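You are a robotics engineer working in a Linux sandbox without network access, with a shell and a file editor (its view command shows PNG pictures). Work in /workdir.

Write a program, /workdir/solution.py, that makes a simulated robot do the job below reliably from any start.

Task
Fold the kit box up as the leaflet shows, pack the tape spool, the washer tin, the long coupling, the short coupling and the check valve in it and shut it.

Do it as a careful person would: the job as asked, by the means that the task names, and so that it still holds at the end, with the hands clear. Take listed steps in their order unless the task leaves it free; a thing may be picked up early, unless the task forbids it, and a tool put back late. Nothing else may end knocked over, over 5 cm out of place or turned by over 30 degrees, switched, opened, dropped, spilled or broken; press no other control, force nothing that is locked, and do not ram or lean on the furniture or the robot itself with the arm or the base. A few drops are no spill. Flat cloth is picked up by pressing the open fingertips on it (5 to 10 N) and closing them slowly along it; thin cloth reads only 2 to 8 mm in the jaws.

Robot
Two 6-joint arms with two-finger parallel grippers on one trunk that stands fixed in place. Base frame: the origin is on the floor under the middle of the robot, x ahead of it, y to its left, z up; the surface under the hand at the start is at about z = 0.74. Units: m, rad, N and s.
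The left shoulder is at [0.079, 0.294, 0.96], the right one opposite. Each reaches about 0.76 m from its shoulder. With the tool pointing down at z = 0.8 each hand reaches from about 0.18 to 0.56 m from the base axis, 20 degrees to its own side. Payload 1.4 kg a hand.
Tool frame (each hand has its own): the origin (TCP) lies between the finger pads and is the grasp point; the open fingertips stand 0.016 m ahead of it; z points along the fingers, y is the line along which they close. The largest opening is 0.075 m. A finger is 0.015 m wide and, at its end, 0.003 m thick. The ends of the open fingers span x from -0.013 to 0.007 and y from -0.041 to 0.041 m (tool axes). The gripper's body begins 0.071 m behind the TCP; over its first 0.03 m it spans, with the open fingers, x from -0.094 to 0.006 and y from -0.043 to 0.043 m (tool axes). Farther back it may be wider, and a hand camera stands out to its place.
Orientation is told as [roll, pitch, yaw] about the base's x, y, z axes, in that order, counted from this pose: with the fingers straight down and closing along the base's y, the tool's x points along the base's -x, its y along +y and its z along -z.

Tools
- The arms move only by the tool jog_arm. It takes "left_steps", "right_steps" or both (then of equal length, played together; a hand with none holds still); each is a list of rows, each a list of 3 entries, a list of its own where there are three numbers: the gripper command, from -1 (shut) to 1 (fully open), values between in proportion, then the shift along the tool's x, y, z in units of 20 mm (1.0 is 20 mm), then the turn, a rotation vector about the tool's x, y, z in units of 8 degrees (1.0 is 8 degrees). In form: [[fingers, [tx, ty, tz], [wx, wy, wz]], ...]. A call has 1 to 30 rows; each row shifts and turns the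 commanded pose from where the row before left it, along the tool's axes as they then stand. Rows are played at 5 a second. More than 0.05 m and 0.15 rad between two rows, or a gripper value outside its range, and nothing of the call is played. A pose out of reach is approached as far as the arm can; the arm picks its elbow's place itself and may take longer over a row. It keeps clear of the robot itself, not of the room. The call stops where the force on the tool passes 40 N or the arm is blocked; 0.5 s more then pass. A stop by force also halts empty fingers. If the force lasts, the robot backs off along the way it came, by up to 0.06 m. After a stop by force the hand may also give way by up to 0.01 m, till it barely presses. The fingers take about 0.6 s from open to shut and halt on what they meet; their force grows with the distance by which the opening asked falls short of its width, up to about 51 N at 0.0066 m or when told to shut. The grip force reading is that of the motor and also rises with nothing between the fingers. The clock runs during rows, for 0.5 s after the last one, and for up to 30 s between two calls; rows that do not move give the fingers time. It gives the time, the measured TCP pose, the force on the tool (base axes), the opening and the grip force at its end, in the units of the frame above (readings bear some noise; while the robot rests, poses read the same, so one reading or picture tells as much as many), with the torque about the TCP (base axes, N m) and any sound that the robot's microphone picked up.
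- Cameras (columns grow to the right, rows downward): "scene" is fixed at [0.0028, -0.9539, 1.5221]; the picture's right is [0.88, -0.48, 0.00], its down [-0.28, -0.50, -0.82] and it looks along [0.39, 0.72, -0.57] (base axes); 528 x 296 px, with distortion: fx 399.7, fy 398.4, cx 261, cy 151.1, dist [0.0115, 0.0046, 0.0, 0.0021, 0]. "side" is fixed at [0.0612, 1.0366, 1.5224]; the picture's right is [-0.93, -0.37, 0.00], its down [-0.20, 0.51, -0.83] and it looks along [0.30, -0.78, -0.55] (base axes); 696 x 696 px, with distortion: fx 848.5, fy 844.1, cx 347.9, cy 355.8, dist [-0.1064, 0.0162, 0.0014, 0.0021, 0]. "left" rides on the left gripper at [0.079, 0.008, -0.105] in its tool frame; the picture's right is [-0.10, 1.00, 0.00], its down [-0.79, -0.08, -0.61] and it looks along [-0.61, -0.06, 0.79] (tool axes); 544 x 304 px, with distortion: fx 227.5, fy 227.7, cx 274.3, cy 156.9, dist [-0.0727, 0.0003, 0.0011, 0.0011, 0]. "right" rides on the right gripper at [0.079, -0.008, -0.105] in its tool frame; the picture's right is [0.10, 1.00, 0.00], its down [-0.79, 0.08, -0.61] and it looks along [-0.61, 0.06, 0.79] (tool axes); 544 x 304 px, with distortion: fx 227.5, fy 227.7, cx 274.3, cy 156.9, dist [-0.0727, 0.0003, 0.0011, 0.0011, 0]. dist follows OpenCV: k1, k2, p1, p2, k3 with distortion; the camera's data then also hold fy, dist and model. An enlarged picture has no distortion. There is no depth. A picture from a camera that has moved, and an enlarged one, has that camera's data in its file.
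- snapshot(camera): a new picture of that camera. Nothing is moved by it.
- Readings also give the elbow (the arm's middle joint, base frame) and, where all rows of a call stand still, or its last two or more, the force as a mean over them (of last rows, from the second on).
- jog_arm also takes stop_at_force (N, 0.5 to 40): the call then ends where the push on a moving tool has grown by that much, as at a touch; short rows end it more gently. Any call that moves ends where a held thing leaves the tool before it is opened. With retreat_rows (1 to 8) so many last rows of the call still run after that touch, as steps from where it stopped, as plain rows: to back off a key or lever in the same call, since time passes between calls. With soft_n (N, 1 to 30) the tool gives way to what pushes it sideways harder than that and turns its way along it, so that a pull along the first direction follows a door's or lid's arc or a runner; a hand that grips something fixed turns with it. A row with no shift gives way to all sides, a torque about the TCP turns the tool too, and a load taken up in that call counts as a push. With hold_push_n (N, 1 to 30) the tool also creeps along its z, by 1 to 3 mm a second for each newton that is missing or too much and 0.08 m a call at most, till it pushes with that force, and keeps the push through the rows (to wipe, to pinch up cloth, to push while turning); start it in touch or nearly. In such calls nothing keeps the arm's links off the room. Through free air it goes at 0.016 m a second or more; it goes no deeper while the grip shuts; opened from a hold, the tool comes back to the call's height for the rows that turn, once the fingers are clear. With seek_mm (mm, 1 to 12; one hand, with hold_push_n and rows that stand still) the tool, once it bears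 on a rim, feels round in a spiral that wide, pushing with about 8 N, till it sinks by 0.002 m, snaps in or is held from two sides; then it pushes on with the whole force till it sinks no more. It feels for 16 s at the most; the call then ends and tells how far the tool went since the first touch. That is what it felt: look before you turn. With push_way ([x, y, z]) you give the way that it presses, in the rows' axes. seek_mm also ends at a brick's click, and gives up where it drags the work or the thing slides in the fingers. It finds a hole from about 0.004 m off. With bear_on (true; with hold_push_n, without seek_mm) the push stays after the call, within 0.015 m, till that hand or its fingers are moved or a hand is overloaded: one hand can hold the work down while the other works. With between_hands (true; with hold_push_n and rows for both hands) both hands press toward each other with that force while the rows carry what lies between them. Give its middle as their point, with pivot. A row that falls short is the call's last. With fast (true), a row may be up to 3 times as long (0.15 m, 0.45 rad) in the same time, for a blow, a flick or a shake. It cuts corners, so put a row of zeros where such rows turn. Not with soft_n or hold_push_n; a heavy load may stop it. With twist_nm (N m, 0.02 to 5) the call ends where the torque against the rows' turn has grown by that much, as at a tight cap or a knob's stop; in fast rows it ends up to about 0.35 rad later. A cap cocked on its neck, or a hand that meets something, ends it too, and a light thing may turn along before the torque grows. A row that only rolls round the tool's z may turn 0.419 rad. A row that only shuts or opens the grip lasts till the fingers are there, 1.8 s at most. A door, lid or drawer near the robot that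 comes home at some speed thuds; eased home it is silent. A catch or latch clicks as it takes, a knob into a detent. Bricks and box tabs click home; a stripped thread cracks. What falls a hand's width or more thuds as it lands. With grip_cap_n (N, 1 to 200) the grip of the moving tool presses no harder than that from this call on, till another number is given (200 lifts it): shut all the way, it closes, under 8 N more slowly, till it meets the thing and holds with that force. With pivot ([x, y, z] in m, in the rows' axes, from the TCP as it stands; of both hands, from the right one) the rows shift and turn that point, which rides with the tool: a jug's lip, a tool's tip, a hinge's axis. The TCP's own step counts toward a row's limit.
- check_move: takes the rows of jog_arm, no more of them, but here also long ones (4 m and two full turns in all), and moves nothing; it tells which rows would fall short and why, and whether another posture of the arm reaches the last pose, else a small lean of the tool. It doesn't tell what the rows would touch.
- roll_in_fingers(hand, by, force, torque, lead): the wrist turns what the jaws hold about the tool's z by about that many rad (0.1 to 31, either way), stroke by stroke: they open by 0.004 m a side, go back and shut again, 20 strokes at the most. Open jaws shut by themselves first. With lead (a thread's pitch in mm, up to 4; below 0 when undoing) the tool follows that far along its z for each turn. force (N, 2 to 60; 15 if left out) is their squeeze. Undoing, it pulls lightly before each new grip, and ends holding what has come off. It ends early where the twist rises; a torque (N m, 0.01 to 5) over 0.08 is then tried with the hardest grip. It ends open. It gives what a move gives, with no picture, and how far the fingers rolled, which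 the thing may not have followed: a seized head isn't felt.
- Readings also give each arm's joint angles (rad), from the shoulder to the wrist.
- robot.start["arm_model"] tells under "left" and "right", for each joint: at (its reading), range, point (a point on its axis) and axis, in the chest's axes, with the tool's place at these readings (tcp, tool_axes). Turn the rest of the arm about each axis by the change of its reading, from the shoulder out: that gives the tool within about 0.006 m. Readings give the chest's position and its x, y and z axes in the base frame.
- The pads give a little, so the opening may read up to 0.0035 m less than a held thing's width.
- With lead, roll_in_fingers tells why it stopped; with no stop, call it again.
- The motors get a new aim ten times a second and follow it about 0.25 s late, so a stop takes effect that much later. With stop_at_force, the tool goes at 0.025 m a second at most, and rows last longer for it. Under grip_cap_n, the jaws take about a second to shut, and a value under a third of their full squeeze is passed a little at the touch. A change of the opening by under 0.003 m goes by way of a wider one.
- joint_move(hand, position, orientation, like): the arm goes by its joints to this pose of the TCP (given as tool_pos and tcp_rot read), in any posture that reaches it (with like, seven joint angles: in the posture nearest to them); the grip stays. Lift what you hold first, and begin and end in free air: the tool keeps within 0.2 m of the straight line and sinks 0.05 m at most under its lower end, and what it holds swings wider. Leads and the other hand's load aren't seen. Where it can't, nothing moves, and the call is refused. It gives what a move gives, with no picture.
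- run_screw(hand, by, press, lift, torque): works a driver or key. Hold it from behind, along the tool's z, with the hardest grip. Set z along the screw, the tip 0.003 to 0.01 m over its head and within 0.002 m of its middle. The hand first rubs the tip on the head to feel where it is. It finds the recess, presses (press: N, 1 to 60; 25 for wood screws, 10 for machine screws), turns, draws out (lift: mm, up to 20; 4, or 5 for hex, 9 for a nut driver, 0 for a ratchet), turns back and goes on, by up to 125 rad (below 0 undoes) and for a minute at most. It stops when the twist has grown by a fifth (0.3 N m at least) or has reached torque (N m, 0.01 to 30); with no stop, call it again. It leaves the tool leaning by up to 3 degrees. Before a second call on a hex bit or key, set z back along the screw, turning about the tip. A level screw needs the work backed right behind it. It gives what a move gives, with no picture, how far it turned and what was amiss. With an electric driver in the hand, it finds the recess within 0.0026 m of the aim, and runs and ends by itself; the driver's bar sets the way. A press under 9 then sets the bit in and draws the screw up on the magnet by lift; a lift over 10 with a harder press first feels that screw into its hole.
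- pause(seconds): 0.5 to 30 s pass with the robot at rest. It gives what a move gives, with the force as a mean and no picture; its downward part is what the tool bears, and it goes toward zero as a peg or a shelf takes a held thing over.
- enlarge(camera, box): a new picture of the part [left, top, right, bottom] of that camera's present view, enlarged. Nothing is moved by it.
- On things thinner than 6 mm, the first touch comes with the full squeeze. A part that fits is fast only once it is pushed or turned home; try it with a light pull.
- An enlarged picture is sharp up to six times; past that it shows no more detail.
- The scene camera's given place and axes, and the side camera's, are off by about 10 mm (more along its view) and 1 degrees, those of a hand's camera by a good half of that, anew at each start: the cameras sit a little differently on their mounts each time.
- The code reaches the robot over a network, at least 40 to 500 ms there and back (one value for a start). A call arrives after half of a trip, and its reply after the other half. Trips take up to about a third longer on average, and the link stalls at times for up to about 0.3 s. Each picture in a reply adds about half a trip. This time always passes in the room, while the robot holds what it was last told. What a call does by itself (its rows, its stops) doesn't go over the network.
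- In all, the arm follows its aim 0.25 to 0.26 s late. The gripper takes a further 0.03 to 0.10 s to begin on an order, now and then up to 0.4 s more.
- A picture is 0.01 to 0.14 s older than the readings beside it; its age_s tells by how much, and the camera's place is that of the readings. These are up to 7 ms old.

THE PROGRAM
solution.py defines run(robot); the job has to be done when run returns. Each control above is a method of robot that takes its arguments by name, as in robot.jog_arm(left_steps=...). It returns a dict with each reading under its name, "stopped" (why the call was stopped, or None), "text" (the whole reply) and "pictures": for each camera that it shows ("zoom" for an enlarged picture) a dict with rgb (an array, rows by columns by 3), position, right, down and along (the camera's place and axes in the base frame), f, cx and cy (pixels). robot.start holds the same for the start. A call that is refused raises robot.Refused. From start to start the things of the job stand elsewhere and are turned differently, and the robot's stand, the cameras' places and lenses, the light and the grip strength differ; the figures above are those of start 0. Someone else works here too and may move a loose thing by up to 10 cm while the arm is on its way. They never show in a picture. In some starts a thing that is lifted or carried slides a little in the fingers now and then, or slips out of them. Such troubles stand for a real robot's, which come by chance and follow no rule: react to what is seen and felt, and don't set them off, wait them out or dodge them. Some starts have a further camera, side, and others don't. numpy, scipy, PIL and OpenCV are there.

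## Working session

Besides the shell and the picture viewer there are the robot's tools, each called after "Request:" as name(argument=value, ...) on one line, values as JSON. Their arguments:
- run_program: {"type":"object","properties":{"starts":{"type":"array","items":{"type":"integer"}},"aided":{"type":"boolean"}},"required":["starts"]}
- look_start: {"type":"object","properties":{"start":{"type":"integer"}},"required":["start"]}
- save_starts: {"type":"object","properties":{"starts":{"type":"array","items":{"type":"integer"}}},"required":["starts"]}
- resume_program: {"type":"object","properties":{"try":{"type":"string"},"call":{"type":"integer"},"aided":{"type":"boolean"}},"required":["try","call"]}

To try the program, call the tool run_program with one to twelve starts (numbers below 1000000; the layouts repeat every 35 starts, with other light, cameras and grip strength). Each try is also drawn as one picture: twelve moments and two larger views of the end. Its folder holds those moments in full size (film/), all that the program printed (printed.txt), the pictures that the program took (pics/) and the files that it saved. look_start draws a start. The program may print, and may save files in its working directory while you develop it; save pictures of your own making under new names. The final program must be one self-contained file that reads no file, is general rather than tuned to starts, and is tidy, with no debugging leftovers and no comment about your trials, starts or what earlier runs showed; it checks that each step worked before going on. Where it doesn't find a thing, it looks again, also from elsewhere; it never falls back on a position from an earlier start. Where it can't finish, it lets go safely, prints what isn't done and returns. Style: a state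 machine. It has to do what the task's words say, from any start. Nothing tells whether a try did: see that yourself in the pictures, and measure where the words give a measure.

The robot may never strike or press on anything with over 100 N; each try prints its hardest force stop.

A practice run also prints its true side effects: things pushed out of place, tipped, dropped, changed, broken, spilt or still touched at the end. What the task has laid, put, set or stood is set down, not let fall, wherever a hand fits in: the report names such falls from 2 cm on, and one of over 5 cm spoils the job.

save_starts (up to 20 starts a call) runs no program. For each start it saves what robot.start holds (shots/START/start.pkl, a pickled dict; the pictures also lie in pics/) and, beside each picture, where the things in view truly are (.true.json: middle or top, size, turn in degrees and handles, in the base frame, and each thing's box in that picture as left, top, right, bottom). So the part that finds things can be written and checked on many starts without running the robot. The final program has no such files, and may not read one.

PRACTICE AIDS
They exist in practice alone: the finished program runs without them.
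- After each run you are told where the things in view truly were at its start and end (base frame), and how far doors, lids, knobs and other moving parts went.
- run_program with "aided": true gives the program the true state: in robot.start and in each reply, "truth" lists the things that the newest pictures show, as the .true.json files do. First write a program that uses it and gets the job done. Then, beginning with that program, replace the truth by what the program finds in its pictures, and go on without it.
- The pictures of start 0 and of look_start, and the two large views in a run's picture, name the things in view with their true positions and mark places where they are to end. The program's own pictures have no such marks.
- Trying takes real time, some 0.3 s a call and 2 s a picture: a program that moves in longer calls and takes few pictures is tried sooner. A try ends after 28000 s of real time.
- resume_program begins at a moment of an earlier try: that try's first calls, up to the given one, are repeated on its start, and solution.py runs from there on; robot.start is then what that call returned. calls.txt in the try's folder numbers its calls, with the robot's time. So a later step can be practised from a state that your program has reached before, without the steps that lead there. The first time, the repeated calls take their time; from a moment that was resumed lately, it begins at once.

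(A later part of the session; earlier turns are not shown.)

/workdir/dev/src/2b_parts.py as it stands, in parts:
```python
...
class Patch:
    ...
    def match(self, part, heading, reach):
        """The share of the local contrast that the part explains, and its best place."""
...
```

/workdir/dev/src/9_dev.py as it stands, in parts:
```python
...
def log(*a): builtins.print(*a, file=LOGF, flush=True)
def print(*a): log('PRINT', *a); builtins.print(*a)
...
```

```bash
cd /workdir; sed -n 1,420p dev/src/3_job.py
```

```text
# ---------------------------------------------------------------- looking about

NEAR, FAR = -1, 1
SIDES = [("side", FAR), ("side", NEAR)]
EARS = [("ear", sx, sy) for sy in (-1, 1) for sx in (FAR, NEAR)]
WINGS = [("wing", NEAR), ("wing", FAR)]
LID_RIMS = WINGS + ["flap"]
# Fingertip places and attitudes of the left hand; the right hand takes their mirror images.
HOME = (330, 330, 170), (-45,)
OVERVIEW = (300, 260, 230), (0, -3)
TABLE_VIEWS = [((290, 300, 230), (0, -8)), ((400, 130, 210), (-10, 25)),
               ((430, 340, 200), (10, 25)), ((310, 440, 200), (20, -3, -10))]
# Attitudes and distances from which the flat blank is viewed.
BLANK_VIEWS = [(45, 5, 10, 330), (0, -5, -20, 300), (0, 0, 0, 280), (0, 0, 30, 330), (-45, 25, 0, 330),
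               (-90, 0, 25, 310), (-100, 25, 0, 330), (-90, 0, -20, 310), (-60, 0, 0, 390)]


class Bench:
    """What is known about the table, the box and the parts, and ways to find it out."""

    def __init__(self, robot):
        self.driver = Driver(robot, self.obstacles)
        self.parts = list_parts()
        self.box = None
        self.table_edge = None
        self.front = self.rear = None       # the arms on the front wall's and the lid's side
        self.searches = 0
        self.unsure = {}                    # the range of each hinge worked on since the last look
        self.mishaps = []                   # other sets of angles that this work may have left
        self.pinch_shifts = {}              # how much farther out each edge is to be pinched

    def obstacles(self):
        tops = [(*(part.place + part.extent * np.array(cos_sin(angle))), part.height)
                for part in self.parts if part.place is not None for angle in range(0, 360, 90)]
        return np.vstack([np.zeros((1, 3)), *tops, *([self.box.edges()] if self.box else [])])

    def go_home(self, arm):
        self.driver.travel(arm, Frame(mirror=arm.side).aim(*HOME, opening=0))
        self.driver.anchor(arm)

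    def view_table(self, arm):
        """Pictures of the arm's half of the table; each search takes them from other places."""
        shift = np.array([(0, 0, 0), (25, -50, -30), (10, 45, -50)][self.searches % 3])
        for point, axes in TABLE_VIEWS:
            self.driver.travel(arm, Frame(mirror=arm.side).aim(point + shift, axes, opening=0))
            yield self.driver.photograph(arm)

    def view_blank(self, arm):
        """Pictures of the blank from many sides."""
        frame = Frame(mirror=arm.side)
        for *axes, distance in BLANK_VIEWS:
            spot = self.box.world((0, 60, 0)) if self.box else (430, 0, 0)
            aim = frame.aim(frame.local(spot), axes, opening=0,
                            by=np.array([79 - 0.37 * distance, 0, 0.93 * distance - 105]))
            for _ in range(20):
                if arm.leeway(aim) > 0.12 and apply(aim.tool, np.vstack(hand_hulls(0)))[:, 0].max() < 560:
                    self.driver.travel(arm, aim)
                    yield self.driver.photograph(arm)
                    break
                aim.tool[:3, 3] += 0.12 * (frame.world((340, 150, 150)) - aim.tool[:3, 3])

    def survey(self):
        """Find the blank, calibrate both arms on it, and find the table's edge and the parts."""
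        arms, views, shots = self.driver.arms, [], []
        self.box = None
        for arm in sorted(arms, key=lambda arm: -arm.side * arm.tool[1, 3]):
            self.go_home(arm)
        for arm in arms:
            for number, picture in enumerate(itertools.chain(self.view_table(arm), self.view_blank(arm))):
                shots.append((arm, arm.joints, picture, number < len(TABLE_VIEWS)))
                blank, camera, information, fitting = max(
                    ((blank, *locate_camera(picture, blank)) for blank in search_blank(picture)),
                    key=lambda found: found[-1])
                if fitting > 0.66 and picture.silhouette(blank.solids())[picture.valid].sum() > 9000:
                    self.box = blank
                    views.append((arm, arm.joints, blank, camera, information))
            self.go_home(arm)
        self.searches += 1
        mirror = np.sign(sum(view[2].mirror for view in views))
        views = [view for view in views if view[2].mirror == mirror]
        if not views:
            raise Setback("the flat box isn't in sight")
        self.box, misfits, correction = calibrate(arms, views)
        log('misfits', round(correction, 1), [view[0].name[0] for view in views].count('l'), len(views), np.sort(misfits)[-4:])
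        agreeing = [view[0] for view, misfit in zip(views, misfits) if misfit < 4]
        if min(map(agreeing.count, arms)) < 4 or correction > 3.5 + self.searches:
            raise Setback("the views of the flat box disagree")
        self.rear, self.front = arms[::self.box.mirror]
        for arm, joints, picture, _ in shots:
            picture.camera = arm.true_pose(joints) @ arm.mount
        self.table_edge = find_table_edge([shot[2] for shot in shots])
        self.note_parts([shot[2] for shot in shots if shot[3]], self.parts)

    def note_parts(self, pictures, parts):
        """Record where the pictures show the parts."""
        taken = [part.place for part in self.parts if part not in parts and part.place is not None]
        found = find_parts(pictures, parts, taken)
        for part in parts:
            part.place, part.heading, part.sure = found.get(part, (None, None, False))

    def find_lost_parts(self):
        """Search the table, half by half; returns whether the place of every part is then known."""
        for _ in range(3):
            for arm in self.driver.arms:
                lost = [part for part in self.parts if part.place is None]
                if not lost:
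                    return True
                self.go_home(self.driver.other(arm))
                self.note_parts(list(self.view_table(arm)), lost)
            self.searches += 1
        return all(part.place is not None for part in self.parts)

    def take_station(self, arm):
        """Hover where the arm's camera sees its end of the box."""
        frame, y = Frame(mirror=self.box.mirror), self.box.y * self.box.mirror
        if abs(self.box.yaw) > 12 or not -200 < y < 30:
            aim = Frame(mirror=arm.side).aim(*OVERVIEW, opening=0)
        elif arm is self.front:
            aim = frame.aim((425, y - 125, 185), (80,), opening=0)
        else:
            aim = frame.aim((325, y + 285, 215), (-80,), opening=0)
        self.driver.travel(arm, aim)
        self.driver.anchor(arm)

    def look(self):
        """Measure the box with both cameras; if it isn't as expected, also from elsewhere."""
        for arm in sorted(self.driver.arms, key=lambda arm: arm.side * arm.tool[1, 3]):
            self.take_station(arm)
        pictures = [self.driver.photograph(arm) for arm in self.driver.arms]
        if self.measure(pictures, 0, 0.62):
            return
        for arm in self.driver.arms:
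            self.driver.travel(arm, Frame(mirror=arm.side).aim(*OVERVIEW, opening=0))
        pictures += [self.driver.photograph(arm) for arm in self.driver.arms]
        if not self.measure(pictures, 120, 0.4):
            raise Setback("the box doesn't look as it should")

    def measure(self, pictures, radius, least_fit):
        guesses = [self.box.bent(angles) for angles in ({}, *self.mishaps)]
        box, fitting = find_box(pictures, guesses, self.unsure, radius)
        box = box.bent({name: np.clip(box.angles[name], *limits) for name, limits in self.unsure.items()})
        note_fit(pictures, box, fitting)
        if fitting > least_fit:
            self.box, self.unsure, self.mishaps = box, {}, []
        return fitting > least_fit

    def glance(self, arm):
        """Refine the box's place as seen by a hand that is about to work on it."""
        picture = self.driver.photograph(arm)
        box, fitting = fit_box([picture], self.box, {}, leeway=1.5)
        note_fit([picture], box, fitting)
        if fitting < 0.35:
            raise Setback("the box has moved")
        self.box = box


# ---------------------------------------------------------------- folding

class Folder(Bench):
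    """The hand movements that fold the box. Places are given in the box's axes."""

    def slim(self, arm, lean=10, tilt=26):
        """An attitude that leaves the other hand the most room."""
        return (10, lean, -tilt) if arm is self.front else (-10, lean, tilt)

    def on_panel(self, panel, point, fingers, across, lean=0, **details):
        """An aim with the fingers in a panel's plane, one on each side of it."""
        z, x = np.r_[fingers, 0], np.r_[across, 0]
        axes = panel[:3, :3] @ np.c_[x, np.cross(z, x), z] @ spin((0, -1, 0), lean)
        return self.box.aim(apply(panel, (*point, CARD / 2)), axes, **details)

    def felt(self, arm, point=TIP):
        """Where a point of the tool has got to, in the box's axes."""
        return self.box.local(apply(arm.tool, np.multiply(point, (1, self.box.mirror, 1))))

    def require_card(self, arm, what, layers=1):
        if not 2 * layers - 1 < arm.gap < 4 * layers + 2:
            raise Setback(f"the {what} isn't in the fingers")

    @contextlib.contextmanager
    def holding_down(self, arm, spot, push):
        """Pin the box to the table with one hand's fingertips."""
        def aim(height, force=0):
            return box.aim((*spot, height), self.slim(arm), force=(0, 0, -force), opening=0)

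        box = self.box
        self.driver.travel(arm, aim(90))
        self.driver.go(arm, aim(10))
        self.driver.go(arm, aim(3), aim(1, push / 2), aim(0, push), stride=4)
        yield
        self.driver.go(arm, aim(2, 6), aim(6), aim(100))

    def usual_place(self, y):
        """The box's x, y and yaw for most work; y is counted toward the lid's side."""
        return np.array([np.clip(self.table_edge + 92, 385, 398), y * self.box.mirror, 0.0])

    def bring(self, y, least_x=0, most_x=np.inf, tolerance=15):
        """Slide the box square to the robot, to a y counted toward the lid's side."""
        goal = self.usual_place(y)
        goal[0] = np.clip(goal[0], least_x + 6, most_x - 6)
        for attempt in range(6):
            box = self.box
            if (np.abs(goal - (box.x, box.y, box.yaw)) < np.array([13, tolerance, 5]) * (1 + attempt / 4)).all() \
                    and least_x <= box.x <= most_x:
                return
            if box.angles["side", NEAR] > 60:
                self.carry_by_wall(goal)
            else:
                self.drag(goal, 8 + 1.5 * attempt)
            self.look()
        raise Setback("the box won't slide into place")

    def drag(self, goal, load):
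        """Slide the flat blank toward a goal (x, y, yaw) under one fingertip of each hand."""
        def stage(share):
            moved = box.changed([], start + share * (goal - start))
            moved.x -= max(0, far_side(moved) - farthest)
            return moved

        def far_side(blank):
            return np.vstack(blank.solids())[:, 0].max()

        def fingertip(arm, share, height=0, push=0, sliding=False):
            spot, axes = touches[arm]
            point = stage(share).world((*spot, height))
            way = stage(share + 0.01).world((*spot, height)) - point
            force = sliding * (push / 2 * way / (np.linalg.norm(way) + 0.02) + extra[arm]) - push * UP
            return level.aim(level.local(point), axes, force=level.local(force), opening=0)

        def lag(arm):
            return (apply(arm.target, TIP) - apply(arm.tool, TIP)) * (1, 1, 0)

        def options(arm, share):
            for spot in itertools.product((0, -55, 55), (-160, -100, -30, 40, 100, 170, 240)):
                points = [stage(part).world((*spot, 30)) for part in (0, share)]
                if min(point[0] for point in points) > self.table_edge + 25:
                    for axes in (self.slim(arm, *slant) for slant in ((8, 12), (12, 22), (24, 16), (-5, 15))):
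                        if all(arm.leeway(level.aim(level.local(point), axes)) > 0.2 for point in points):
                            yield spot, axes
                            break

        box, arms = self.box, (self.front, self.rear)
        start, level = np.array([box.x, box.y, box.yaw]), Frame(mirror=box.mirror)
        farthest = max(far_side(box), far_side(box.changed([], goal)))
        for share in (1, 0.5, 0.25):
            pairs = [pair for pair in itertools.product(*(options(arm, share) for arm in arms))
                     if pair[1][0][1] - pair[0][0][1] >= 200]
            if pairs:
                break
        else:
            raise Setback("the blank is out of reach")
        touches = dict(zip(arms, min(pairs, key=lambda pair: np.abs(
            np.array([pair[0][0], pair[1][0]]) - [(0, -40), (0, 180)]).sum())))
        extra = dict.fromkeys(arms, 0)
        for arm in arms:
            self.driver.travel(arm, fingertip(arm, 0, 40))
        self.driver.move({arm: [fingertip(arm, 0, 8), fingertip(arm, 0, 3), fingertip(arm, 0, 2, load)]
                          for arm in arms}, 8)
        count = int(np.abs((goal - start) * (1, 1, 3)).max() * share / 7) + 2
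        first_lag, parts = {arm: lag(arm) for arm in arms}, np.linspace(0, share, count)
        self.box = stage(share)
        for _ in range(7):
            self.driver.move({arm: [fingertip(arm, part, 2, load, True) for part in parts] for arm in arms})
            behind = {arm: lag(arm) - first_lag[arm] for arm in arms}
            log('  drag', *behind.values())
            if max(map(np.linalg.norm, behind.values())) < 4:
                break
            extra, parts = {arm: extra[arm] + np.clip(0.2 * behind[arm], -2.5, 2.5) for arm in arms}, [share]
        self.driver.move({arm: [fingertip(arm, share, 2, 5), fingertip(arm, share, 4), fingertip(arm, share, 40)]
                          for arm in arms})

    def carry_by_wall(self, goal, tipping=0):
        """Grip a wall and move the box to a goal (x, y, yaw).

        On the way it is tipped about the front (above 0) or back wall's crease, which bends
        that crease against the table.
        """
        def aim(tip=0, height=0, **details):
            crease = about(np.array([0, -np.sign(tipping) * HALF_Y, CARD / 2]), (1, 0, 0), tip)
            return self.on_panel(pose(height * UP) @ crease @ wall, *hold, **details)

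        driver, box = self.driver, self.box
        arm = self.rear if tipping < 0 or (not tipping and box.y * box.mirror > 30) else self.front
        if tipping < 0:
            wall, hold = pose((0, 3.5, 0)) @ fold("front", 90), ((-30, -110), (0, 1), (-1, 0), 20)
        else:
            wall, hold = fold(("side", NEAR), 90), ((-116, -13), (1, 0), (0, 1 if arm is self.rear else -1))
        self.go_home(driver.other(arm))
        driver.travel(arm, aim(0, 70, opening=50))
        driver.go(arm, aim())
        driver.go(arm, *[aim(opening=0)] * 4)
        self.require_card(arm, "wall", 3 if tipping < 0 else 1)
        if tipping:
            driver.go(arm, *[aim(tip, force=-2 * UP) for tip in np.linspace(0, tipping, 7)[1:]])
            driver.go(arm, *[aim(tip) for tip in np.linspace(tipping, 0, 5)[1:]])
        self.box = box.changed([], goal)
        driver.go(arm, aim(), stride=12)
        driver.go(arm, *[aim(opening=35)] * 3, aim(0, 70))

    def crease(self, arm, edge, inward, yaw, lean, opening):
        """Start a fold in a flat panel; returns whether the pinch held to the end.

        One finger stands on the table at the panel's edge, the other pins the card behind the
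        crease; they squeeze, and the hand tips over the inner finger.
        """
        def outer(gap):
            return np.array([TIP[0], -sign * gap / 2, TIP[2]])

        def inner(gap):
            return outer(-gap)

        def by_outer(height, tilt=-5, gap=opening, **details):
            return self.box.aim(np.r_[edge, height] - margin * inward, (yaw, lean, sign * tilt), outer(gap), **details)

        def by_inner(tilt, gap, height=0, push=0, **details):
            return self.box.aim(pivot + height * UP, (yaw, lean, sign * tilt), inner(gap),
                                force=-push * UP, **details)

        driver, inward, push = self.driver, np.r_[inward, 0], 20
        shift = self.pinch_shifts.get(edge, 0)
        clearance = 3.3 + inward[0] + shift
        sign, margin = np.sign(attitude(yaw)[:, 1] @ inward), clearance + 0.5 - 2 * inward[0]
        driver.travel(arm, by_outer(60, opening=opening))
        self.glance(arm)
        driver.go(arm, by_outer(22), by_outer(12))
        for attempt in range(3):
            driver.go(arm, by_outer(8))
            driver.settle(arm)
            driver.go(arm, *[by_outer(-share, force=-share * push * UP) for share in (0, 0.5, 1)], stride=4)
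            landing = self.felt(arm, outer(opening)) - (*edge, 0)
            log('  table', self.felt(arm, outer(opening)))
            miss = landing @ inward + clearance
            if -2.5 < miss < 6 or attempt == 2:
                break
            driver.go(arm, by_outer(0), stride=4)
            margin += np.clip(miss, -4, 6)
        if landing[2] < -9:
            self.table_edge = max(self.table_edge, self.box.world((*edge, 0))[0] + 20)
            raise Setback("the finger has missed the table")
        driver.go(arm, *[by_outer(-1, 6 * share - 5, opening - min(15, 30 * share), force=-push * UP,
                                  force_at=(0, sign * (80 * min(share, 0.75) - 33), TIP[2]),
                                  opening=opening - 30 * share) for share in np.arange(1, 10) / 9], grip=16)
        gap, bitten = arm.gap, arm.squeeze > 5
        pivot = self.felt(arm, inner(gap))
        trace = [(round(arm.gap), round(arm.squeeze))]
        for tilt in range(3, 39, 7):
            driver.go(arm, by_inner(tilt, gap, push=push, opening=0), twist=0.04, grip=16 + tilt % 2 * 0.3)
            trace.append((round(arm.gap), round(arm.squeeze)))
            held = arm.squeeze > 3 and arm.gap > 20
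            if not held:
                break
            pivot, gap = pivot - inward * (gap - arm.gap), arm.gap
        log('  pinch', edge, held, trace)
        if tilt < 15:       # the finger began too far off to keep its bite, or else on top of the card
            self.pinch_shifts[edge] = (shift + (-2 if bitten else 3) + 6) % 14 - 6
        driver.go(arm, by_inner(tilt, gap, push=10, opening=gap + 5), by_inner(tilt, gap + 5, push=4),
                  by_inner(tilt, gap + 5, 10, opening=gap + 15), by_inner(10, gap, 70))
        return held

    def push_over(self, arm, name, along, radius, axes, presses):
        """Push a started panel upright with the shut fingers, then press it over.

        Each press is a list of (angle, force). The panel springs back by about 60 degrees.
        """
        def at_edge(angle, effort=1):
            cos, sin = cos_sin(angle)
            rise = max(0, 30 - angle / 3)
            overlap = np.interp(angle, (first, 80), (min(12, width * cos_sin(first)[1] - 2), width - radius))
            push = effort * (2.7 + angle / 70) / cos_sin(90 - angle - rise)[0]
            return self.box.aim(hinge + width * (UP * sin - inward * cos) - UP * overlap - 3 * inward, axes, pad,
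                                force=push * (np.array([inward, UP]).T @ cos_sin(rise)) + extra * inward)

        def at_face(angle, radius, push=0.0):
            cos, sin = cos_sin(angle)
            normal = inward * sin + UP * cos
            return self.box.aim(hinge + radius * (UP * sin - inward * cos) - CARD / 2 * normal, axes, pad,
                                force=push * normal, opening=0)

        def outside(height):
            return self.box.aim(hinge - inward * (width * cos_sin(first)[0] + 65 - width) + UP * height, axes, opening=0)

        def bearing():
            way = self.felt(arm, pad) - hinge
            return np.degrees(np.arctan2(way[2], -way @ inward)), np.hypot(way[2], way @ inward)

        driver, (_, point, axis), first = self.driver, HINGES[name], min(self.box.angles[name], 75)
        width = WALL if name in SIDES else FLAP
        hinge, inward = np.r_[point + along * np.abs(axis), CARD / 2], np.cross(np.r_[axis, 0], UP)
        pad = TIP[0], 3 * np.sign(attitude(*axes)[:, 1] @ inward), TIP[2]
        extra = 0       # the force that the joints' friction has been found to take
        driver.travel(arm, outside(85))
        driver.go(arm, outside(max(2, width * cos_sin(first)[1] - 12)))
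        driver.settle(arm)
        if first < 70:
            driver.go(arm, at_edge(first, 0), at_edge(first, 0.5), at_edge(first), at_edge(first + 5, 1.2),
                      *map(at_edge, np.arange(first + 15, 75, 15)), stride=5)
            for extra in (0, 1.2, 2.4, 3.6, 4.8):
                driver.go(arm, at_edge(80), stride=8)
                log('  raised', name, bearing())
                if bearing()[0] > (72 if name in WINGS else 62):
                    break
            if not 60 < bearing()[0] < 120:
                driver.go(arm, outside(85))
                return
        for number, press in enumerate(presses):
            if number:
                driver.go(arm, at_face(60, 80), at_face(60, radius))
                driver.settle(arm)
            driver.go(arm, *[at_face(angle, radius, push + extra * (angle < 145))
                             for angle, push in press + press[-1:]], stride=10)
            angle, reach = bearing()
            log('  pressed', name, angle, reach)
            if reach > width + 8:       # the fingers have slipped over the edge
                driver.go(arm, Aim(arm.tool, arm.wrench / 3), Aim(arm.tool), at_face(120, 100))
                return
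            driver.go(arm, *[at_face(angle, radius - back, push) for angle, back, push in (
                (160, 0, 4), (130, 3, 2), (105, 5, 1), (90, 5, 0), (70, 5, 0)) if angle <= press[-1][0]],
                at_face(70, 90), stride=8)
            radius = min(radius + np.clip(width - 10 - reach, -6, 6) / 2, width - 4)
```

```bash
cd /workdir; sed -n 420,803p dev/src/3_job.py
```

```text
    def fold_ear(self, arm, name):
        """Grip an ear from above and bend it well past square, twice."""
        def aim(angle, height=0, outward=0, **details):
            return self.on_panel(pose((sx * outward, 0, height)) @ fold(name, 87, angle),
                                 (sx * 119, sy * (73 + radius)), (-sx, 0), (0, sx * sy), lean, **details)

        driver, (_, sx, sy) = self.driver, name
        lean, radius, first, outward = (15, 36, -15, 5) if sx == FAR else (0, 27, 14, 20)
        if self.box.angles[name] > 20:
            first, outward = self.box.angles[name], 0
        while first < 26 and arm.leeway(aim(first, 55, outward)) < 0.03:
            first, outward = first + 3, outward + 1
        driver.travel(arm, aim(first, 55, outward, opening=72))
        driver.go(arm, aim(first, 0, outward))
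        driver.go(arm, aim(first, 0, outward / 2, opening=30), *[aim(first, opening=0)] * 4, grip=30)
        log('  ear gap', arm.gap)
        driver.go(arm, *[aim(angle) for angle in (*range(25, 146, 15), 150, 130, 110, 90, 110, 130, 150)
                         if angle > first])
        self.require_card(arm, "ear")
        driver.go(arm, *[aim(angle) for angle in range(130, 75, -10)], *[aim(80, opening=35)] * 3,
                  aim(80, 55), grip=FULL_GRIP)
        self.box.angles[name] = 78

    def roll_front_wall(self):
        """Raise the front wall, roll the inner wall over the ears and squeeze its tabs home."""
        def aim(y, z, tilt=0, opening=0, force=(0, 0), **details):
            return self.box.aim((-30, y, z), (0, 22, tilt), (3, opening / 2, TIP[2]), force=(0, *force),
                                opening=opening, **details)

        def astride(y, z, tilt=0, opening=0, force=(0, 0), **details):
            return self.box.aim((-30, y, z), (0, 22, tilt), (3, 0, TIP[2]), force=(0, *force),
                                opening=opening, **details)

        def raising(angle, tilt, push=2):
            (cos, sin), (cos_tilt, sin_tilt) = cos_sin(angle), cos_sin(tilt)
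            return aim(-HALF_Y - 106 * cos - 20 * sin_tilt - 6 * cos_tilt,
                       CARD / 2 + 106 * sin - 20 * cos_tilt + 6 * sin_tilt, tilt,
                       force=(push * (sin + cos / 2), 0.7 * push * cos))

        def rolling(angle, opening):
            cos, sin = cos_sin(angle)
            return aim(-HALF_Y + 30 * sin - 2 * cos, 53 + 30 * cos + 2 * sin, 0, opening,
                       (4.5 * cos + 1, -4.5 * sin))

        driver, arm, first = self.driver, self.front, self.box.angles["front"]
        driver.travel(arm, aim(-205, 90, -30))
        driver.go(arm, aim(-205, 60, -35), aim(-195, 22, -35), raising(first, -35, 0))
        driver.go(arm, raising(first + 8, -35), raising(45, -32), raising(60, -25), raising(75, -12),
                  raising(90, 0), stride=10)
        driver.go(arm, rolling(0, 0), rolling(30, 20), rolling(60, 55), stride=10)
        driver.go(arm, rolling(90, 60), stride=7)
        driver.clicks = 0
        driver.go(arm, *[aim(-47, 38, 0, 60, (1.5, -8))] * 2, *[aim(-47, 36, 0, 38, (1.5, -8))] * 2, stride=7)
        driver.go(arm, *[aim(-52, 14, 0, 28, (2, -9))] * 3, stride=7)
        for height, grip in ((14, 20), (29, 30), (22, 30), (29, 30)):
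            driver.go(arm, *[astride(-73, 14, force=(2, -2))] * 6, stride=7, grip=FULL_GRIP)
            log('  squeezed', arm.gap, driver.clicks, self.felt(arm))
            if height > 14:
                driver.go(arm, *[astride(-72, 14, 0, 12, (2, 0))] * 2, *[astride(-72, height, 0, 12, (2, 2))] * 2,
                          stride=7)
            driver.go(arm, *[astride(-73, height, force=(2, 0))] * 5, grip=grip)
            log('  regrip', arm.gap, self.felt(arm))
            for tilt in (6, 12, 18, 24):    # tilting the grip drags the inner wall down
                driver.go(arm, astride(-73 - 10 * cos_sin(tilt)[1], height, tilt, force=(0, -8),
                                       torque=(grip * (height - 46) / 1000, 0, 0)), twist=0.05)
                log('  seat', arm.gap, driver.clicks)
                if driver.clicks >= 2:
                    break
            driver.go(arm, astride(-73, height, force=(2, -2)), twist=0.05)
            if driver.clicks:
                break
            driver.go(arm, *[astride(-72, height, 0, 14, (2, 0))] * 2, astride(-72, 14, 0, 14, (2, -6)), stride=7)
        driver.go(arm, astride(-70, height, 0, 20), astride(-66, height, 0, 35), astride(-66, 95, 0, 35),
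                  grip=FULL_GRIP)

    def press_wall_top(self):
        def aim(height, push=0):
            return self.box.aim((0, -70, height), (80, 5), force=(0, 0, -push), opening=0)

        self.driver.travel(self.front, aim(90))
        self.driver.go(self.front, aim(60))
        self.driver.go(self.front, aim(54, 10), aim(53, 20), aim(53, 20), stride=5)
        self.driver.go(self.front, aim(54, 5), aim(56), aim(90))

    def raise_lid(self):
        """Lift the lid over the box until its flap hangs above the front wall."""
        def aim(y, z, tilt=0, force=(0, 0), **details):
            return self.box.aim((0, y, z), (0, 10, tilt), force=(0, *force), **details)

        def lifting(angle, tilt, push=1.2):
            (cos, sin), (cos_tilt, sin_tilt) = cos_sin(angle), cos_sin(tilt)
            return aim(HALF_Y + 195 * cos - 22 * sin_tilt + 8 * cos_tilt,
                       CARD / 2 + 195 * sin - 22 * cos_tilt - 8 * sin_tilt, tilt,
                       (-push * (sin + cos / 2), 0.7 * push * cos))

        def lowering(angle):
            cos, sin = cos_sin(angle)
            return aim(HALF_Y - 105 * sin + 4 * cos, 52.5 + 105 * cos + 2 * sin, min(25, angle + 5),
                       (-2 * cos, -2 * sin))

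        driver, front, rear, first = self.driver, self.front, self.rear, self.box.angles["back"]
        driver.travel(rear, aim(335, 150, 45, opening=0))
        upright = [lifting(75, 12), lifting(90, 0), lowering(0), lowering(10)]
        backing = [aim(-100, 42, -35, opening=0), aim(-83, 38, -35)]
        if self.box.lid_angle < 60:
            driver.travel(front, aim(-73, 100, opening=30))
            driver.go(front, aim(-73, 30))
            driver.go(front, *[aim(-73, 30, opening=0)] * 4, aim(-73, 30, force=(0, -10)))
            self.require_card(front, "front wall", 3)
            driver.go(rear, aim(320, 55, 50), lifting(first, 50, 0))
            driver.go(rear, lifting(first + 8, 48), lifting(45, 35), lifting(60, 25), *upright, stride=15)
            driver.go(front, aim(-73, 30), *[aim(-73, 30, opening=30)] * 3, aim(-75, 68), aim(-115, 68, -30),
                      *backing)
        else:
            driver.travel(front, aim(-125, 68, -35, opening=0))
            driver.go(front, *backing)
            driver.go(rear, lifting(50, 25, 0), *upright, stride=15)
        driver.go(rear, *map(lowering, (25, 40, 50, 62)))

    def tuck_flap(self):
        """Push the flap in behind the front wall and shut the lid.

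        The rear hand straddles the lid's crease: one finger backs the box, the other sets how
        far the lid stands open.
        """
        def at_flap(y, z, push=0, press=0, tilt=-22):
            return box.aim((0, y, z), (0, 10, tilt), flap_tip, force=(0, push, -press), opening=0)

        def at_back(y, z, tilt=34, push=0, press=0):
            return box.aim((0, y, z), (0, 10, tilt), back_tip, force=(0, -push, -press),
                           torque=(0.066 * press, 0, 0), opening=FULL_OPENING)

        def slope():
            """How steeply the lid stands open under the rear hand's upper finger."""
            _, y, z = self.felt(rear, np.multiply(back_tip, (1, -1, 1))) - self.felt(rear, back_tip) * (0, 1, 0)
            return np.degrees(np.arctan2(z - 55.4, -y - 3))

        def depth():
            """How far the front fingertips are inside the front wall's inner face."""
            return self.felt(front, flap_tip)[1] - self.felt(rear, back_tip)[1] + 148

        driver, box, front, rear = self.driver, self.box, self.front, self.rear
        flap_tip, back_tip = (TIP[0], 3, TIP[2]), (TIP[0], FULL_OPENING / 2, TIP[2])
        driver.go(front, at_flap(-118, 46, tilt=-32), at_flap(-123, 128, tilt=-32), at_flap(-62, 132, tilt=-32))
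        driver.go(front, at_flap(-62, 114, tilt=-32), at_flap(-66, 100, 0.3, 1, -32), stride=8)
        driver.go(rear, box.aim((0, 0, 135), (0, 10, 25)), at_back(95, 110), at_back(92, 60), at_back(88, 40))
        driver.settle(rear)
        driver.go(rear, at_back(82, 40, press=1))
        driver.go(front, at_flap(-62, 114), at_flap(-64, 135), at_flap(-120, 125))
        for extra in (3, 6, 9):
            driver.move({front: [at_flap(-112, 68 + 2 * extra)], rear: [at_back(82, 40, 34 + extra, press=1)]})
            driver.settle(front)
            log('  before tuck', slope(), self.felt(front, flap_tip), self.felt(rear, back_tip))
            driver.photograph(front)  # DEV
            for y, z, push in ((-90, 67, 0.5), (-82, 63, 1.5), (-72, 61, 2.5), (-64, 61, 3), (-58, 61, 3.5),
                               (-56, 61, 4.5), (-56, 61, 5.5)):
                driver.move({front: [at_flap(y, z + extra, push)], rear: [at_back(81, 40, 34 + extra, push, 2)]}, 6)
                log('  tuck', round(slope()), round(depth()), self.felt(front, flap_tip).round(), self.felt(rear, back_tip).round())
                if depth() > 7:
                    break
            if depth() > 4:
                break
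        else:
            raise Setback("the flap won't go in")
        driver.photograph(front)  # DEV
        y, squeeze = min(y, -59), min(push, 4)
        for share in np.arange(1, 12) / 5:      # the squeeze eases, since its friction holds the lid up
            height, tilt = 40 - 10 * min(share, 1), 34 - 14 * min(share, 1)
            push = np.interp(share, (1, 1.9), (squeeze, 0))
            driver.move({front: [at_flap(y, 56 - 6 * share, push, 1)],
                         rear: [at_back(81, height, tilt, push, 2 + 7.5 * share)]}, 6, 0.03)
            log('  down', round(slope()), round(depth()), self.felt(front, flap_tip).round(), self.felt(rear, back_tip).round())
            if slope() < 9:
                break
        if slope() > 18:
            raise Setback("the lid won't go down")
        driver.photograph(front)  # DEV
        driver.move({front: [at_flap(-72, 62)], rear: [at_back(83, height, tilt, 0, 4)]}, 6)
        driver.go(front, at_flap(-88, 68), at_flap(-80, 105), at_flap(-52, 100), at_flap(-52, 85))
        driver.move({front: [at_flap(-54, 54, 0, 6)], rear: [at_back(95, 70)]}, 10)
        driver.go(front, at_flap(-54, 54, 0, 9), stride=10)
        log('  pressed', self.felt(front, flap_tip))
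        driver.go(front, at_flap(-54, 56), at_flap(-54, 80), at_flap(-100, 160), stride=10)
        driver.go(rear, at_back(170, 170))


# ---------------------------------------------------------------- moving the parts

class Packer(Folder):
    """The hand movements that pick up and set down the parts."""

    def room(self, aim, opening, part):
        """How far the hand stays from the table, the raised panels and the other parts."""
        hulls = hand_hulls(opening)
        points = apply(aim.tool, np.vstack([np.linspace(first, second, 6) for hull in hulls
                                            for first, second in itertools.combinations(hull, 2)]))
        gaps = [3 * apply(aim.tool, hulls[-1])[:, 2].min()]
        for other in self.parts:
            if other is not part and other.place is not None:
                aside = np.linalg.norm(points[:, :2] - other.place, axis=1) - other.extent
                gaps.append(np.maximum(aside, points[:, 2] - other.height).min())
        edges = self.box.edges()
        gaps.append(cKDTree(points).query(edges[edges[:, 2] > 25])[0].min(initial=np.inf) - 4)
        return min(gaps)

    def choose_attitude(self, arm, part, place, opening, heading=None):
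        """The best (yaw, lean) to hold the part at a place, or None if it is out of reach."""
        outward = np.degrees(np.arctan2(*(place - arm.points[0, :2])[::-1]))
        turns = range(-100, 101, 20) if heading is None else [
            wrap(heading + turn - outward) for turn in (0, 90, 180, 270, -20, 20, 160, 200)]
        options = []
        for turn, lean in itertools.product(turns, (-5, 5, 14, 22, 30, 36, 42)):
            if place[0] > 520 and (lean < 20 or abs(turn) > 60):
                continue
            grasp = Grasp(place, part.grip_height, outward + turn, lean)
            leeway = min(arm.leeway(grasp.aim(opening=opening)), arm.leeway(grasp.hover(opening)))
            if leeway > 0.03:
                along = 0 if heading is None else abs(cos_sin(outward + turn - heading)[1])
                options.append((min(self.room(grasp.aim(), opening, part), 10) + 30 * min(leeway, 0.15)
                                - abs(turn) / 50 - abs(lean - 14) / 12 - 6 * along, grasp))
        return max(options, key=lambda option: option[0])[1] if options else None

    def pull_closer(self, arm, part):
        """Draw in a part that is too far off to grasp, with the shut fingers laid on its far rim."""
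        def aim(beyond, lift, press=0):
            return Frame().aim(np.r_[part.place, part.height + lift] + beyond * way,
                               (outward - 90 * arm.side, 0, -tilt * arm.side), (-5, 0, TIP[2]),
                               force=-press * (UP + way / 2), opening=0)

        driver, expected, way = self.driver, part.place, np.r_[part.place - arm.points[0, :2], 0]
        outward, distance = np.degrees(np.arctan2(way[1], way[0])), np.linalg.norm(way)
        way, stroke = way / distance, np.clip(distance - 625, 35, 90)
        for overlap, tilt in itertools.product((11, 6, 1, -4, -9), (46, 52, 58)):
            rim = part.extent + overlap
            if arm.leeway(aim(rim + 4, -3)) > 0.02:
                break
        else:
            part.lose()
            raise Setback(f"the {part.name} is out of reach")
        driver.travel(arm, aim(-50, 50))
        if not self.see_close(arm, part) or np.linalg.norm(part.place - expected) > 4:
            return
        driver.go(arm, aim(-20, 20), aim(rim, 14))
        driver.settle(arm)
        driver.go(arm, aim(rim, -3), aim(rim - 4, -3, 2), stride=5)
        log('  pull', tilt, rim, apply(arm.tool, TIP))
        driver.go(arm, aim(rim - stroke, -3, 2), stride=5)
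        log('  pulled', apply(arm.tool, TIP))
        driver.go(arm, aim(rim - stroke, 20), aim(-stroke, 70))
        part.place = part.place - stroke * way[:2]

    def see_close(self, arm, part):
        """Take a part's place from a close view; returns whether it was about where expected."""
        picture = self.driver.photograph(arm)
        patch = Patch(picture, part.place)
        score, place = patch.match(part, part.heading, 25) if patch.in_view else (0, None)
        log('  close-up', part.name, round(score, 2), place)
        if score < min(part.least_match, 0.5):
            part.lose()
            self.note_parts([picture], [part])
            return False
        part.place, part.sure, part.misses = place, True, []
        return True

    def approach(self, part):
        """Hover over a part with open fingers and see it from there; returns arm and grasp."""
        for _ in range(8):
            if not self.find_lost_parts():
                break
            arm = self.driver.arms[int(part.place[1] < 0)]
            self.go_home(self.driver.other(arm))
            opening = min(FULL_OPENING, 2 * part.extent + 24)
            grasp = self.choose_attitude(arm, part, part.place, opening, part.heading)
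            if grasp is None:
                self.pull_closer(arm, part)
                continue
            self.driver.travel(arm, grasp.hover(opening))
            if self.see_close(arm, part) and np.linalg.norm(part.place - grasp.place) < 10:
                grasp.place = part.place
                return arm, grasp
        if part.tries and part.misses and self.is_inside(part, part.misses[0][0], -25):
            part.place, part.packed = part.misses[0][0], True
            raise Setback(f"the {part.name} went into the box, but can't be made out there")
        raise Setback(f"the {part.name} can't be made out")

    def pick(self, arm, part, grasp):
        self.driver.go(arm, grasp.aim(part.height + 6), stride=15)
        self.driver.go(arm, grasp.aim(8), grasp.aim(3), stride=10)
        self.driver.settle(arm)
        self.driver.go(arm, grasp.aim(), *[grasp.aim(opening=0)] * 6, grip=25)
        log('  grip', part.name, arm.gap, arm.squeeze)
        if not 1.1 * part.radius < arm.gap < 2 * part.extent + 8:
            self.driver.go(arm, *[grasp.aim(opening=2 * part.extent + 20)] * 3, grasp.hover(), grip=FULL_GRIP)
            raise Setback(f"the {part.name} isn't in the fingers")

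    def transfer(self, part, choose_place):
        """Pick a part up and set it down at the (x, y, z) that choose_place(part, arm) gives."""
        driver = self.driver
        arm, source = self.approach(part)
        *place, floor = choose_place(part, arm)
        goal = self.choose_attitude(arm, part, np.array(place), 2 * part.radius + 14)
        if goal is None:
            raise Setback(f"there is no way to set the {part.name} down")
        goal.height += floor
        stages = [Grasp(source.place + share * (goal.place - source.place), source.height,
                        *(source.axes + share * (goal.axes - source.axes))) for share in np.linspace(0, 1, 13)]
        self.pick(arm, part, source)
        part.place = None
        lifts = driver.lifts([stage.aim().tool for stage in stages], arm.gap).clip(18)
        try:
            driver.go(arm, *[Aim(clear_of_trunk(stage.aim(lift).tool)) for stage, lift in zip(stages, lifts)],
                      carrying=True, stride=25)
            driver.go(arm, goal.aim(15), goal.aim(6), stride=12, carrying=True)
            driver.settle(arm)
            driver.go(arm, goal.aim(0, force=-2 * UP))
        except Setback:
            part.place = apply(arm.tool, TIP)[:2]
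            raise
        part.place, part.packed = goal.place, floor > 0
        if part.heading is not None:
            part.heading += goal.axes[0] - source.axes[0]
        driver.go(arm, *[goal.aim(opening=arm.gap + 14)] * 3, goal.aim(max(lifts[-1], 60)), grip=FULL_GRIP)

    def missing_inside(self):
        """The parts that neither hand's camera sees in the box."""
        missing = self.parts
        for arm in (self.rear, self.front):
            if missing:
                frame = Frame(self.box.x, self.box.y, 0, arm.side)
                self.go_home(self.driver.other(arm))
                self.driver.travel(arm, frame.aim((0, 0, 0), (-95, -5, -10), 125 * UP, opening=FULL_OPENING))
                picture = self.driver.photograph(arm)
                missing = [part for part in missing if not self.shows_inside(picture, part)]
        return missing

    def shows_inside(self, picture, part):
        """Whether the part's place looks more like the part than like bare card."""
        patch = Patch(picture, part.place)
        log('  inside', part.name, patch.in_view and round(patch.match(part, part.heading, 15)[0], 2))
        return patch.in_view and patch.match(part, part.heading, 15)[0] > -0.3

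    def distance_to_others(self, part, place):
        return min(np.linalg.norm(other.place - place) - other.extent - part.extent
                   for other in self.parts if other is not part)

    def parking_place(self, part, arm):
        places = [np.array([x, y * arm.side]) for y in (385, 420, 455)
                  for x in np.arange(max(300, self.table_edge + 60), 520, 20)]
        return *max(places, key=lambda place: min(self.distance_to_others(part, place), 55)
                    - np.linalg.norm(place - part.place) / 20), 0

    def packing_place(self, part, arm):
        shifts = sorted(itertools.product(range(-120, 121, 4), range(-80, 81, 4)), key=np.linalg.norm)
        for spot in np.add(shifts, part.slot):
            place = self.box.world((*spot, CARD))
            if self.is_inside(part, place[:2], 2) and self.distance_to_others(part, place[:2]) > 6:
                return place
        raise Setback(f"there is no room for the {part.name}")

    def is_inside(self, part, place, margin=0):
        return (np.abs(self.box.local((*place, 0))[:2] - (0, 2)) + part.extent + margin < (78, 58)).all()

    def is_in_the_way(self, part):
        edges = self.box.edges()
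        return (not part.sure or (part.place[0] < 680 and abs(part.place[1]) < 355)
                or np.linalg.norm(edges[:, :2] - part.place, axis=1).min() < 50)


class Grasp:
    """A place and attitude (yaw, lean) of the fingertips at a part."""

    def __init__(self, place, height, *axes):
        self.place, self.height, self.axes = place, height, np.array(axes, float)

    def aim(self, lift=0, **details):
        """The aim `lift` higher; an outstretched hand draws back as it rises."""
        back = np.array(cos_sin(self.axes[0])) * lift * np.clip(self.axes[1] - 25, 0, 15) / 30
        return Frame().aim((*(self.place - back), self.height + lift), self.axes, **details)

    def hover(self, opening=None):
        return self.aim(85, opening=opening)
```

```bash
cd /workdir; cat dev/src/9_dev.py; ls runs | tail -30; grep -n "top" runs/077_start89/log.txt | head -20
```

```text
# ======================= development harness (not in the final file)
import pickle, base64, io, time, traceback, builtins
np.set_printoptions(precision=1, suppress=True, linewidth=200, legacy='1.25')
LOGF = open('log.txt', 'w')
def log(*a): builtins.print(*a, file=LOGF, flush=True)
def print(*a): log('PRINT', *a); builtins.print(*a)
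class _P(pickle.Pickler):
    def persistent_id(s, o):
        if isinstance(o, Recorder): return 'ROBOT'
        return o.__name__ if isinstance(o, type) and globals().get(o.__name__) is o and o.__module__ == Arm.__module__ else None
class _U(pickle.Unpickler):
    def persistent_load(s, n): return globals().get(n)
def dumps(o):
    f = io.BytesIO(); _P(f).dump(o); return f.getvalue()
def loads(b): return _U(io.BytesIO(b)).load()
REC = dict(calls=[], pics=[], fits=[]); TRUTH = {}; OLD = {}
TN = {'front': 'front wall', 'top': 'wall top', 'inner': 'inner wall', 'back': 'back wall', 'lid': 'lid', 'flap': 'lid flap'}
def tname(n, mirror):
    if n in TN: return 'kit box ' + TN[n]
    s = 'kit box ' + ('left' if n[1] * mirror < 0 else 'right')
    return s + {'side': ' side', 'wing': ' lid wing', 'ear': (' front ear' if n[-1] < 0 else ' back ear')}[n[0]]
def short(n): return n if n in TN else n[0][0].upper() + 'nf'[n[1] > 0] + ('FB'[n[2] > 0] if len(n) > 2 else '')
def true_box(tr):
    k = tr['kit box']; m = 1 if abs(k['yaw']) < 90 else -1
    b = Box(k['centre'][0] * 1000, k['centre'][1] * 1000, k['yaw'] if m > 0 else wrap(k['yaw'] + 180), m)
    b.angles = {n: tr.get(tname(n, m), {}).get('now', 0) for n in HINGES}; return b
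def note_fit(pictures, box, fitting):
    REC['fits'].append(dict(pics=[p.index for p in pictures], box=box, fitting=fitting, before=copy.deepcopy(ROBOT.job.box), unsure=dict(ROBOT.job.unsure), mishaps=ROBOT.job.mishaps))
    t = true_box(TRUTH) if 'kit box' in TRUTH else None
    log(f'  FIT#{len(REC["fits"]) - 1} {fitting:.2f} {box.x:.1f} {box.y:.1f} {box.yaw:.1f}', f'({t.x:.0f} {t.y:.0f} {t.yaw:.0f})' if t else '',
        *[f'{short(n)}={a:.0f}' + (f'({t.angles[n]:.0f})' if t else '') for n, a in box.angles.items() if len(pictures) > 1 and (a or t and abs(t.angles[n]) > 3)])
class Recorder:
    def __init__(s, robot):
        s.robot = robot; s.start = robot.start; s.Refused = robot.Refused; s.n = 0; s.job = None; s.clock = 0
        for t in robot.start.get('truth') or []: TRUTH[t['name']] = t
    def __getattr__(s, name):
        def f(**k):
            r = getattr(s.robot, name)(**k); s.n += 1; s.clock = r.get('clock', s.clock)
            for t in r.get('truth') or []: TRUTH[t['name']] = t
            x = [l for l in r['text'].split('\n') if not l.startswith(('left_', 'right_', 'chest', 'clock')) and 'allow a turn' not in l and 'stops so far' not in l]
            fr = [f for f in traceback.extract_stack() if f.name not in ('f', 'call', 'play', 'move', 'go', 'travel', 'settle', 'photograph')][-1]
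            if x and name == 'jog_arm': log('   TEXT', s.n, fr.name, [l[:130] for l in x])
            if 'kit box' in TRUTH and name == 'jog_arm':
                t = true_box(TRUTH); now = {**{short(n): a for n, a in t.angles.items()}, 'x': t.x, 'y': t.y, 'yaw': t.yaw}
                ch = {n: a for n, a in now.items() if abs(a - OLD.get(n, 0)) >= 2}; OLD.update(ch)
                for p in (s.job.parts if s.job else []):
                    if p.name in TRUTH:
                        c = 1000 * np.array(TRUTH[p.name]['centre']) - TABLE_HEIGHT * UP
                        if np.abs(c - OLD.setdefault(p.name, c)).max() > 6:
                            OLD[p.name] = c
                            log('    part', s.n, fr.name, p.name, c.round().astype(int))
                if ch: log('    .', s.n, fr.name, *[f'{n}={a:.0f}' for n, a in ch.items()])
            arms = {a.name: dict(wanted=a.wanted, heading=a.heading, wrench=a.wrench, command=a.command) for a in s.job.driver.arms} if s.job else None
            REC['calls'].append(dict(n=s.n, name=name, by=fr.name, args={a: b if name != 'jog_arm' or not a.endswith('steps') else len(b) for a, b in k.items()}, arms=arms, r={a: b for a, b in r.items() if a not in ('pictures', 'truth')}))
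            return r
        return f
_init = Picture.__init__
def _rec_init(s, raw, camera, blockers):
    _init(s, raw, camera, blockers); s.index = len(REC['pics'])
    REC['pics'].append(dict(raw={k: v for k, v in raw.items() if k != 'rgb'}, camera=camera, blockers=blockers, truth=dict(TRUTH), call=len(REC['calls']) - 1))
Picture.__init__ = _rec_init
class Halt(Exception): pass
_step = Job.step
def _rec_step(s, state):
    open(f'state_{ROBOT.n}.pkl', 'wb').write(dumps((s, state.name, ROBOT.n, TRUTH)))
    log('==', state.name, 'call', ROBOT.n, 'clock', ROBOT.clock, 'real', round(time.time() - T0))
    if state.name == STOP: raise Halt
    return _step(s, state)
Job.step = _rec_step
def run(robot):
    global ROBOT, T0
    ROBOT = Recorder(robot); T0 = time.time(); job = None
    REC['start'] = {k: v for k, v in robot.start.items() if k != 'pictures'}
    try:
        if STATE:
            job, name, ROBOT.n, tr = loads(base64.b64decode(STATE)); TRUTH.update(tr)
        else: job, name = Job(ROBOT), 'SURVEY'
        ROBOT.job = job; job.work(State[name])
    except Halt: pass
    except Exception: log(traceback.format_exc()); print('EXC')
    finally:
        log('END clock', ROBOT.clock, 'real', round(time.time() - T0)); REC['job'] = job; open('rec.pkl', 'wb').write(dumps(REC))
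070_start7
071_start42
072_start42
073_start42
074_start36
074_start40
074_start43
074_start44
074_start45
074_start46
074_start47
074_start49
074_start50
074_start70
074_start77
074_start88
075_start77
076_start77
077_start106
077_start117
077_start120
077_start72
077_start73
077_start74
077_start76
077_start81
077_start83
077_start86
077_start87
077_start89
166:    . 340 roll_front_wall front=89 top=5 inner=4 Sn=84 EnF=89 EfF=89
167:    . 341 roll_front_wall front=92 top=53 inner=14 EnF=105 EfF=102
168:    . 342 roll_front_wall top=61 inner=20 EnF=102
169:    . 343 roll_front_wall front=87 top=68 inner=64 Sn=87 EnF=89 EfF=89
170:    . 344 roll_front_wall front=90 top=91 inner=68 Sn=89
171:    . 345 roll_front_wall top=68 inner=112
174:    . 347 roll_front_wall top=73 inner=107
177:    . 348 roll_front_wall top=79 inner=101
180:  FIT#17 0.90 383.5 -34.6 -0.5 (386 -36 0) front=90(90) top=85(78) inner=95(100) Sn=88(90) EnF=82(90) EnB=80(81) Sf=88(90) EfF=82(90) EfB=80(80)
181:    . 358 press_wall_top top=82 inner=97
185:  FIT#18 0.90 439.2 -40.0 -0.4 (442 -41 0) front=89(90) top=85(82) inner=95(97) Sn=89(90) EnF=84(90) EnB=80(81) Sf=88(90) EfF=83(90) EfB=80(80)
194:  FIT#20 0.91 437.4 -40.4 0.0 (440 -42 0) front=88(90) top=85(82) inner=95(97) Sn=89(90) Wn=7(9) EnF=85(90) EnB=80(81) Sf=88(90) EfF=82(90) EfB=81(80)
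207:  FIT#22 0.90 436.3 -40.3 0.2 (439 -42 0) front=88(90) top=84(82) inner=95(97) Sn=89(90) Wn=20(21) EnF=85(90) EnB=80(81) Sf=88(90) EfF=83(90) EfB=81(80)
211:  FIT#23 0.90 383.1 -41.5 -0.4 (385 -42 0) front=89(90) top=84(82) inner=95(97) Sn=89(90) Wn=20(21) EnF=84(90) EnB=80(81) Sf=88(90) EfF=84(90) EfB=81(80)
223:  FIT#25 0.90 383.5 -41.2 -0.6 (386 -42 0) front=90(90) top=84(82) inner=95(97) Sn=89(90) Wn=20(21) EnF=84(90) EnB=80(81) Sf=89(90) Wf=12(15) EfF=84(90) EfB=81(80)
235:  FIT#27 0.90 384.0 -40.6 -1.0 (386 -42 -1) front=90(90) top=84(82) inner=95(97) Sn=89(90) Wn=20(21) EnF=85(90) EnB=80(81) Sf=89(90) Wf=21(26) EfF=85(90) EfB=81(80)
248:  FIT#29 0.90 384.2 -38.8 -0.9 (387 -41 -1) front=90(90) top=84(82) inner=95(97) flap=15(15) Sn=89(90) Wn=21(21) EnF=85(90) EnB=79(81) Sf=89(90) Wf=21(26) EfF=84(90) EfB=81(80)
261:  FIT#31 0.91 384.6 -37.3 -0.9 (387 -39 -1) front=90(90) top=84(82) inner=95(97) flap=26(25) Sn=89(90) Wn=20(21) EnF=85(90) EnB=79(81) Sf=88(89) Wf=22(26) EfF=85(90) EfB=82(80)
285:  FIT#32 0.90 384.9 -38.0 -0.8 (387 -39 -1) front=91(90) top=84(82) inner=95(97) flap=49(51) Sn=89(90) Wn=91(92) EnF=84(90) EnB=79(80) Sf=89(89) Wf=92(93) EfF=84(90) EfB=82(80)
290:    . 524 carry_by_wall top=75 inner=105 x=383 y=-38 yaw=0
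```

```bash
cd /workdir; cat > dev/e41.py <<'E'
import glob,re,sys
for d in sorted(sum((glob.glob('runs/'+p) for p in sys.argv[1:]),[])):
    out=[];seen=False
    for l in open(d+'/log.txt'):
        if l.startswith('== '):
            st=l.split()[1]
            if st=='ROLL_FRONT': seen=True
        if not seen: continue
        m=re.match(r'\s+\. (\d+) (\w+) .*?\btop=(-?\d+)',l)
        if m and m[2]!='roll_front_wall': out.append(f'{st[:1]}{st.split("_")[-1][:1]}:{m[2][:5]}={m[3]}')
        m=re.search(r'FIT.*front=(\d+)\((\d+)\)',l)
        if m and st=='ROLL_FRONT': out.append(f'[f {m[1]}/{m[2]}]')
    print(d[5:],*out[:16])
E
python dev/e41.py '074*' '077*'; sed -n 286,300p runs/077_start89/log.txt | cut -c1-220
```

```text
074_start36 [f 91/90] RF:press=84
074_start40 [f 90/90] RF:press=84 CB:carry=80 CB:carry=78
074_start43 [f 90/90] RF:press=85 CB:carry=80 CB:carry=78
074_start44 [f 90/90] RF:press=84 CB:carry=81 CB:carry=79
074_start45 [f 90/90] RF:press=85 CB:carry=81
074_start46 [f 90/90] RF:press=84 CB:carry=78
074_start47 [f 89/90] RF:press=84 CB:carry=82 CB:carry=80
074_start49 [f 91/90] RF:press=84 CB:carry=80
074_start50 [f 91/90] RF:press=84 CB:carry=81
074_start70 [f 89/90] RF:press=84 CB:carry=81 CB:carry=79
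074_start77 [f 91/90] RF:press=85 SS:raise=82 SS:tuck_=85
074_start88 [f 90/90] RF:press=85 CB:carry=81 CB:carry=79
077_start106 [f 90/90] RF:press=83 CB:carry=80 CB:carry=78 PH:press=84
077_start117 [f 90/90] RF:press=84 CB:carry=82 PH:press=85
077_start120 [f 93/90] RF:press=84 CB:carry=82 CB:carry=80 PH:press=84
077_start72 [f 90/90] RF:press=83 CB:carry=87 CB:carry=78 PH:press=84
077_start73 [f 90/90] RF:press=84
077_start74
077_start76 [f 90/90] RF:press=83 CB:carry=80 CB:carry=78 PH:press=83
077_start81 [f 91/90] RF:press=83 CB:carry=80 PH:press=84
077_start83 [f 91/90] RF:press=84
077_start86 [f 91/90] RF:press=84 CB:carry=81 PH:press=84
077_start87 [f 92/90] RF:press=84 CB:carry=81 CB:carry=79 PH:press=84
077_start89 [f 90/90] RF:press=82 CB:carry=75 SS:raise=51 SS:raise=46 SS:tuck_=48 SS:tuck_=50 SS:tuck_=48 SS:tuck_=45 SS:tuck_=43 SS:tuck_=41 SS:tuck_=46 SS:tuck_=53 SS:tuck_=46 SS:raise=43 SS:tuck_=45
== FOLD_LID call 518 clock 1208.5 real 1018
== CREASE_BACK call 518 clock 1208.5 real 1018
    . 522 carry_by_wall y=-37
    . 523 carry_by_wall back=28 x=388 y=11 yaw=2
    . 524 carry_by_wall top=75 inner=105 x=383 y=-38 yaw=0
    . 525 carry_by_wall y=-36
   TEXT 526 carry_by_wall ["left hand out of reach, approached as far as the arm can: row 1 (row 1: the arm can't take that pose from this posture; short by 0"]
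PRINT While creasing the back wall: a move fell short.
== CREASE_BACK call 532 clock 1240.0 real 1038
    . 533 take_station lid=3
  FIT#33 0.87 381.5 -34.3 0.1 (383 -36 0) front=90(90) top=84(74) inner=95(105) back=15(28) flap=52(50) Sn=87(89) Wn=91(92) EnF=84(90) EnB=79(81) Sf=87(89) Wf=92(93) EfF=84(90) EfB=82(80)
== PACK call 537 clock 1249.4 real 1044
  close-up tape spool 0.9 [557.8 433.5]
  grip tape spool 50.7 20.8
    part 548 transfer tape spool [340 -53  82]
```

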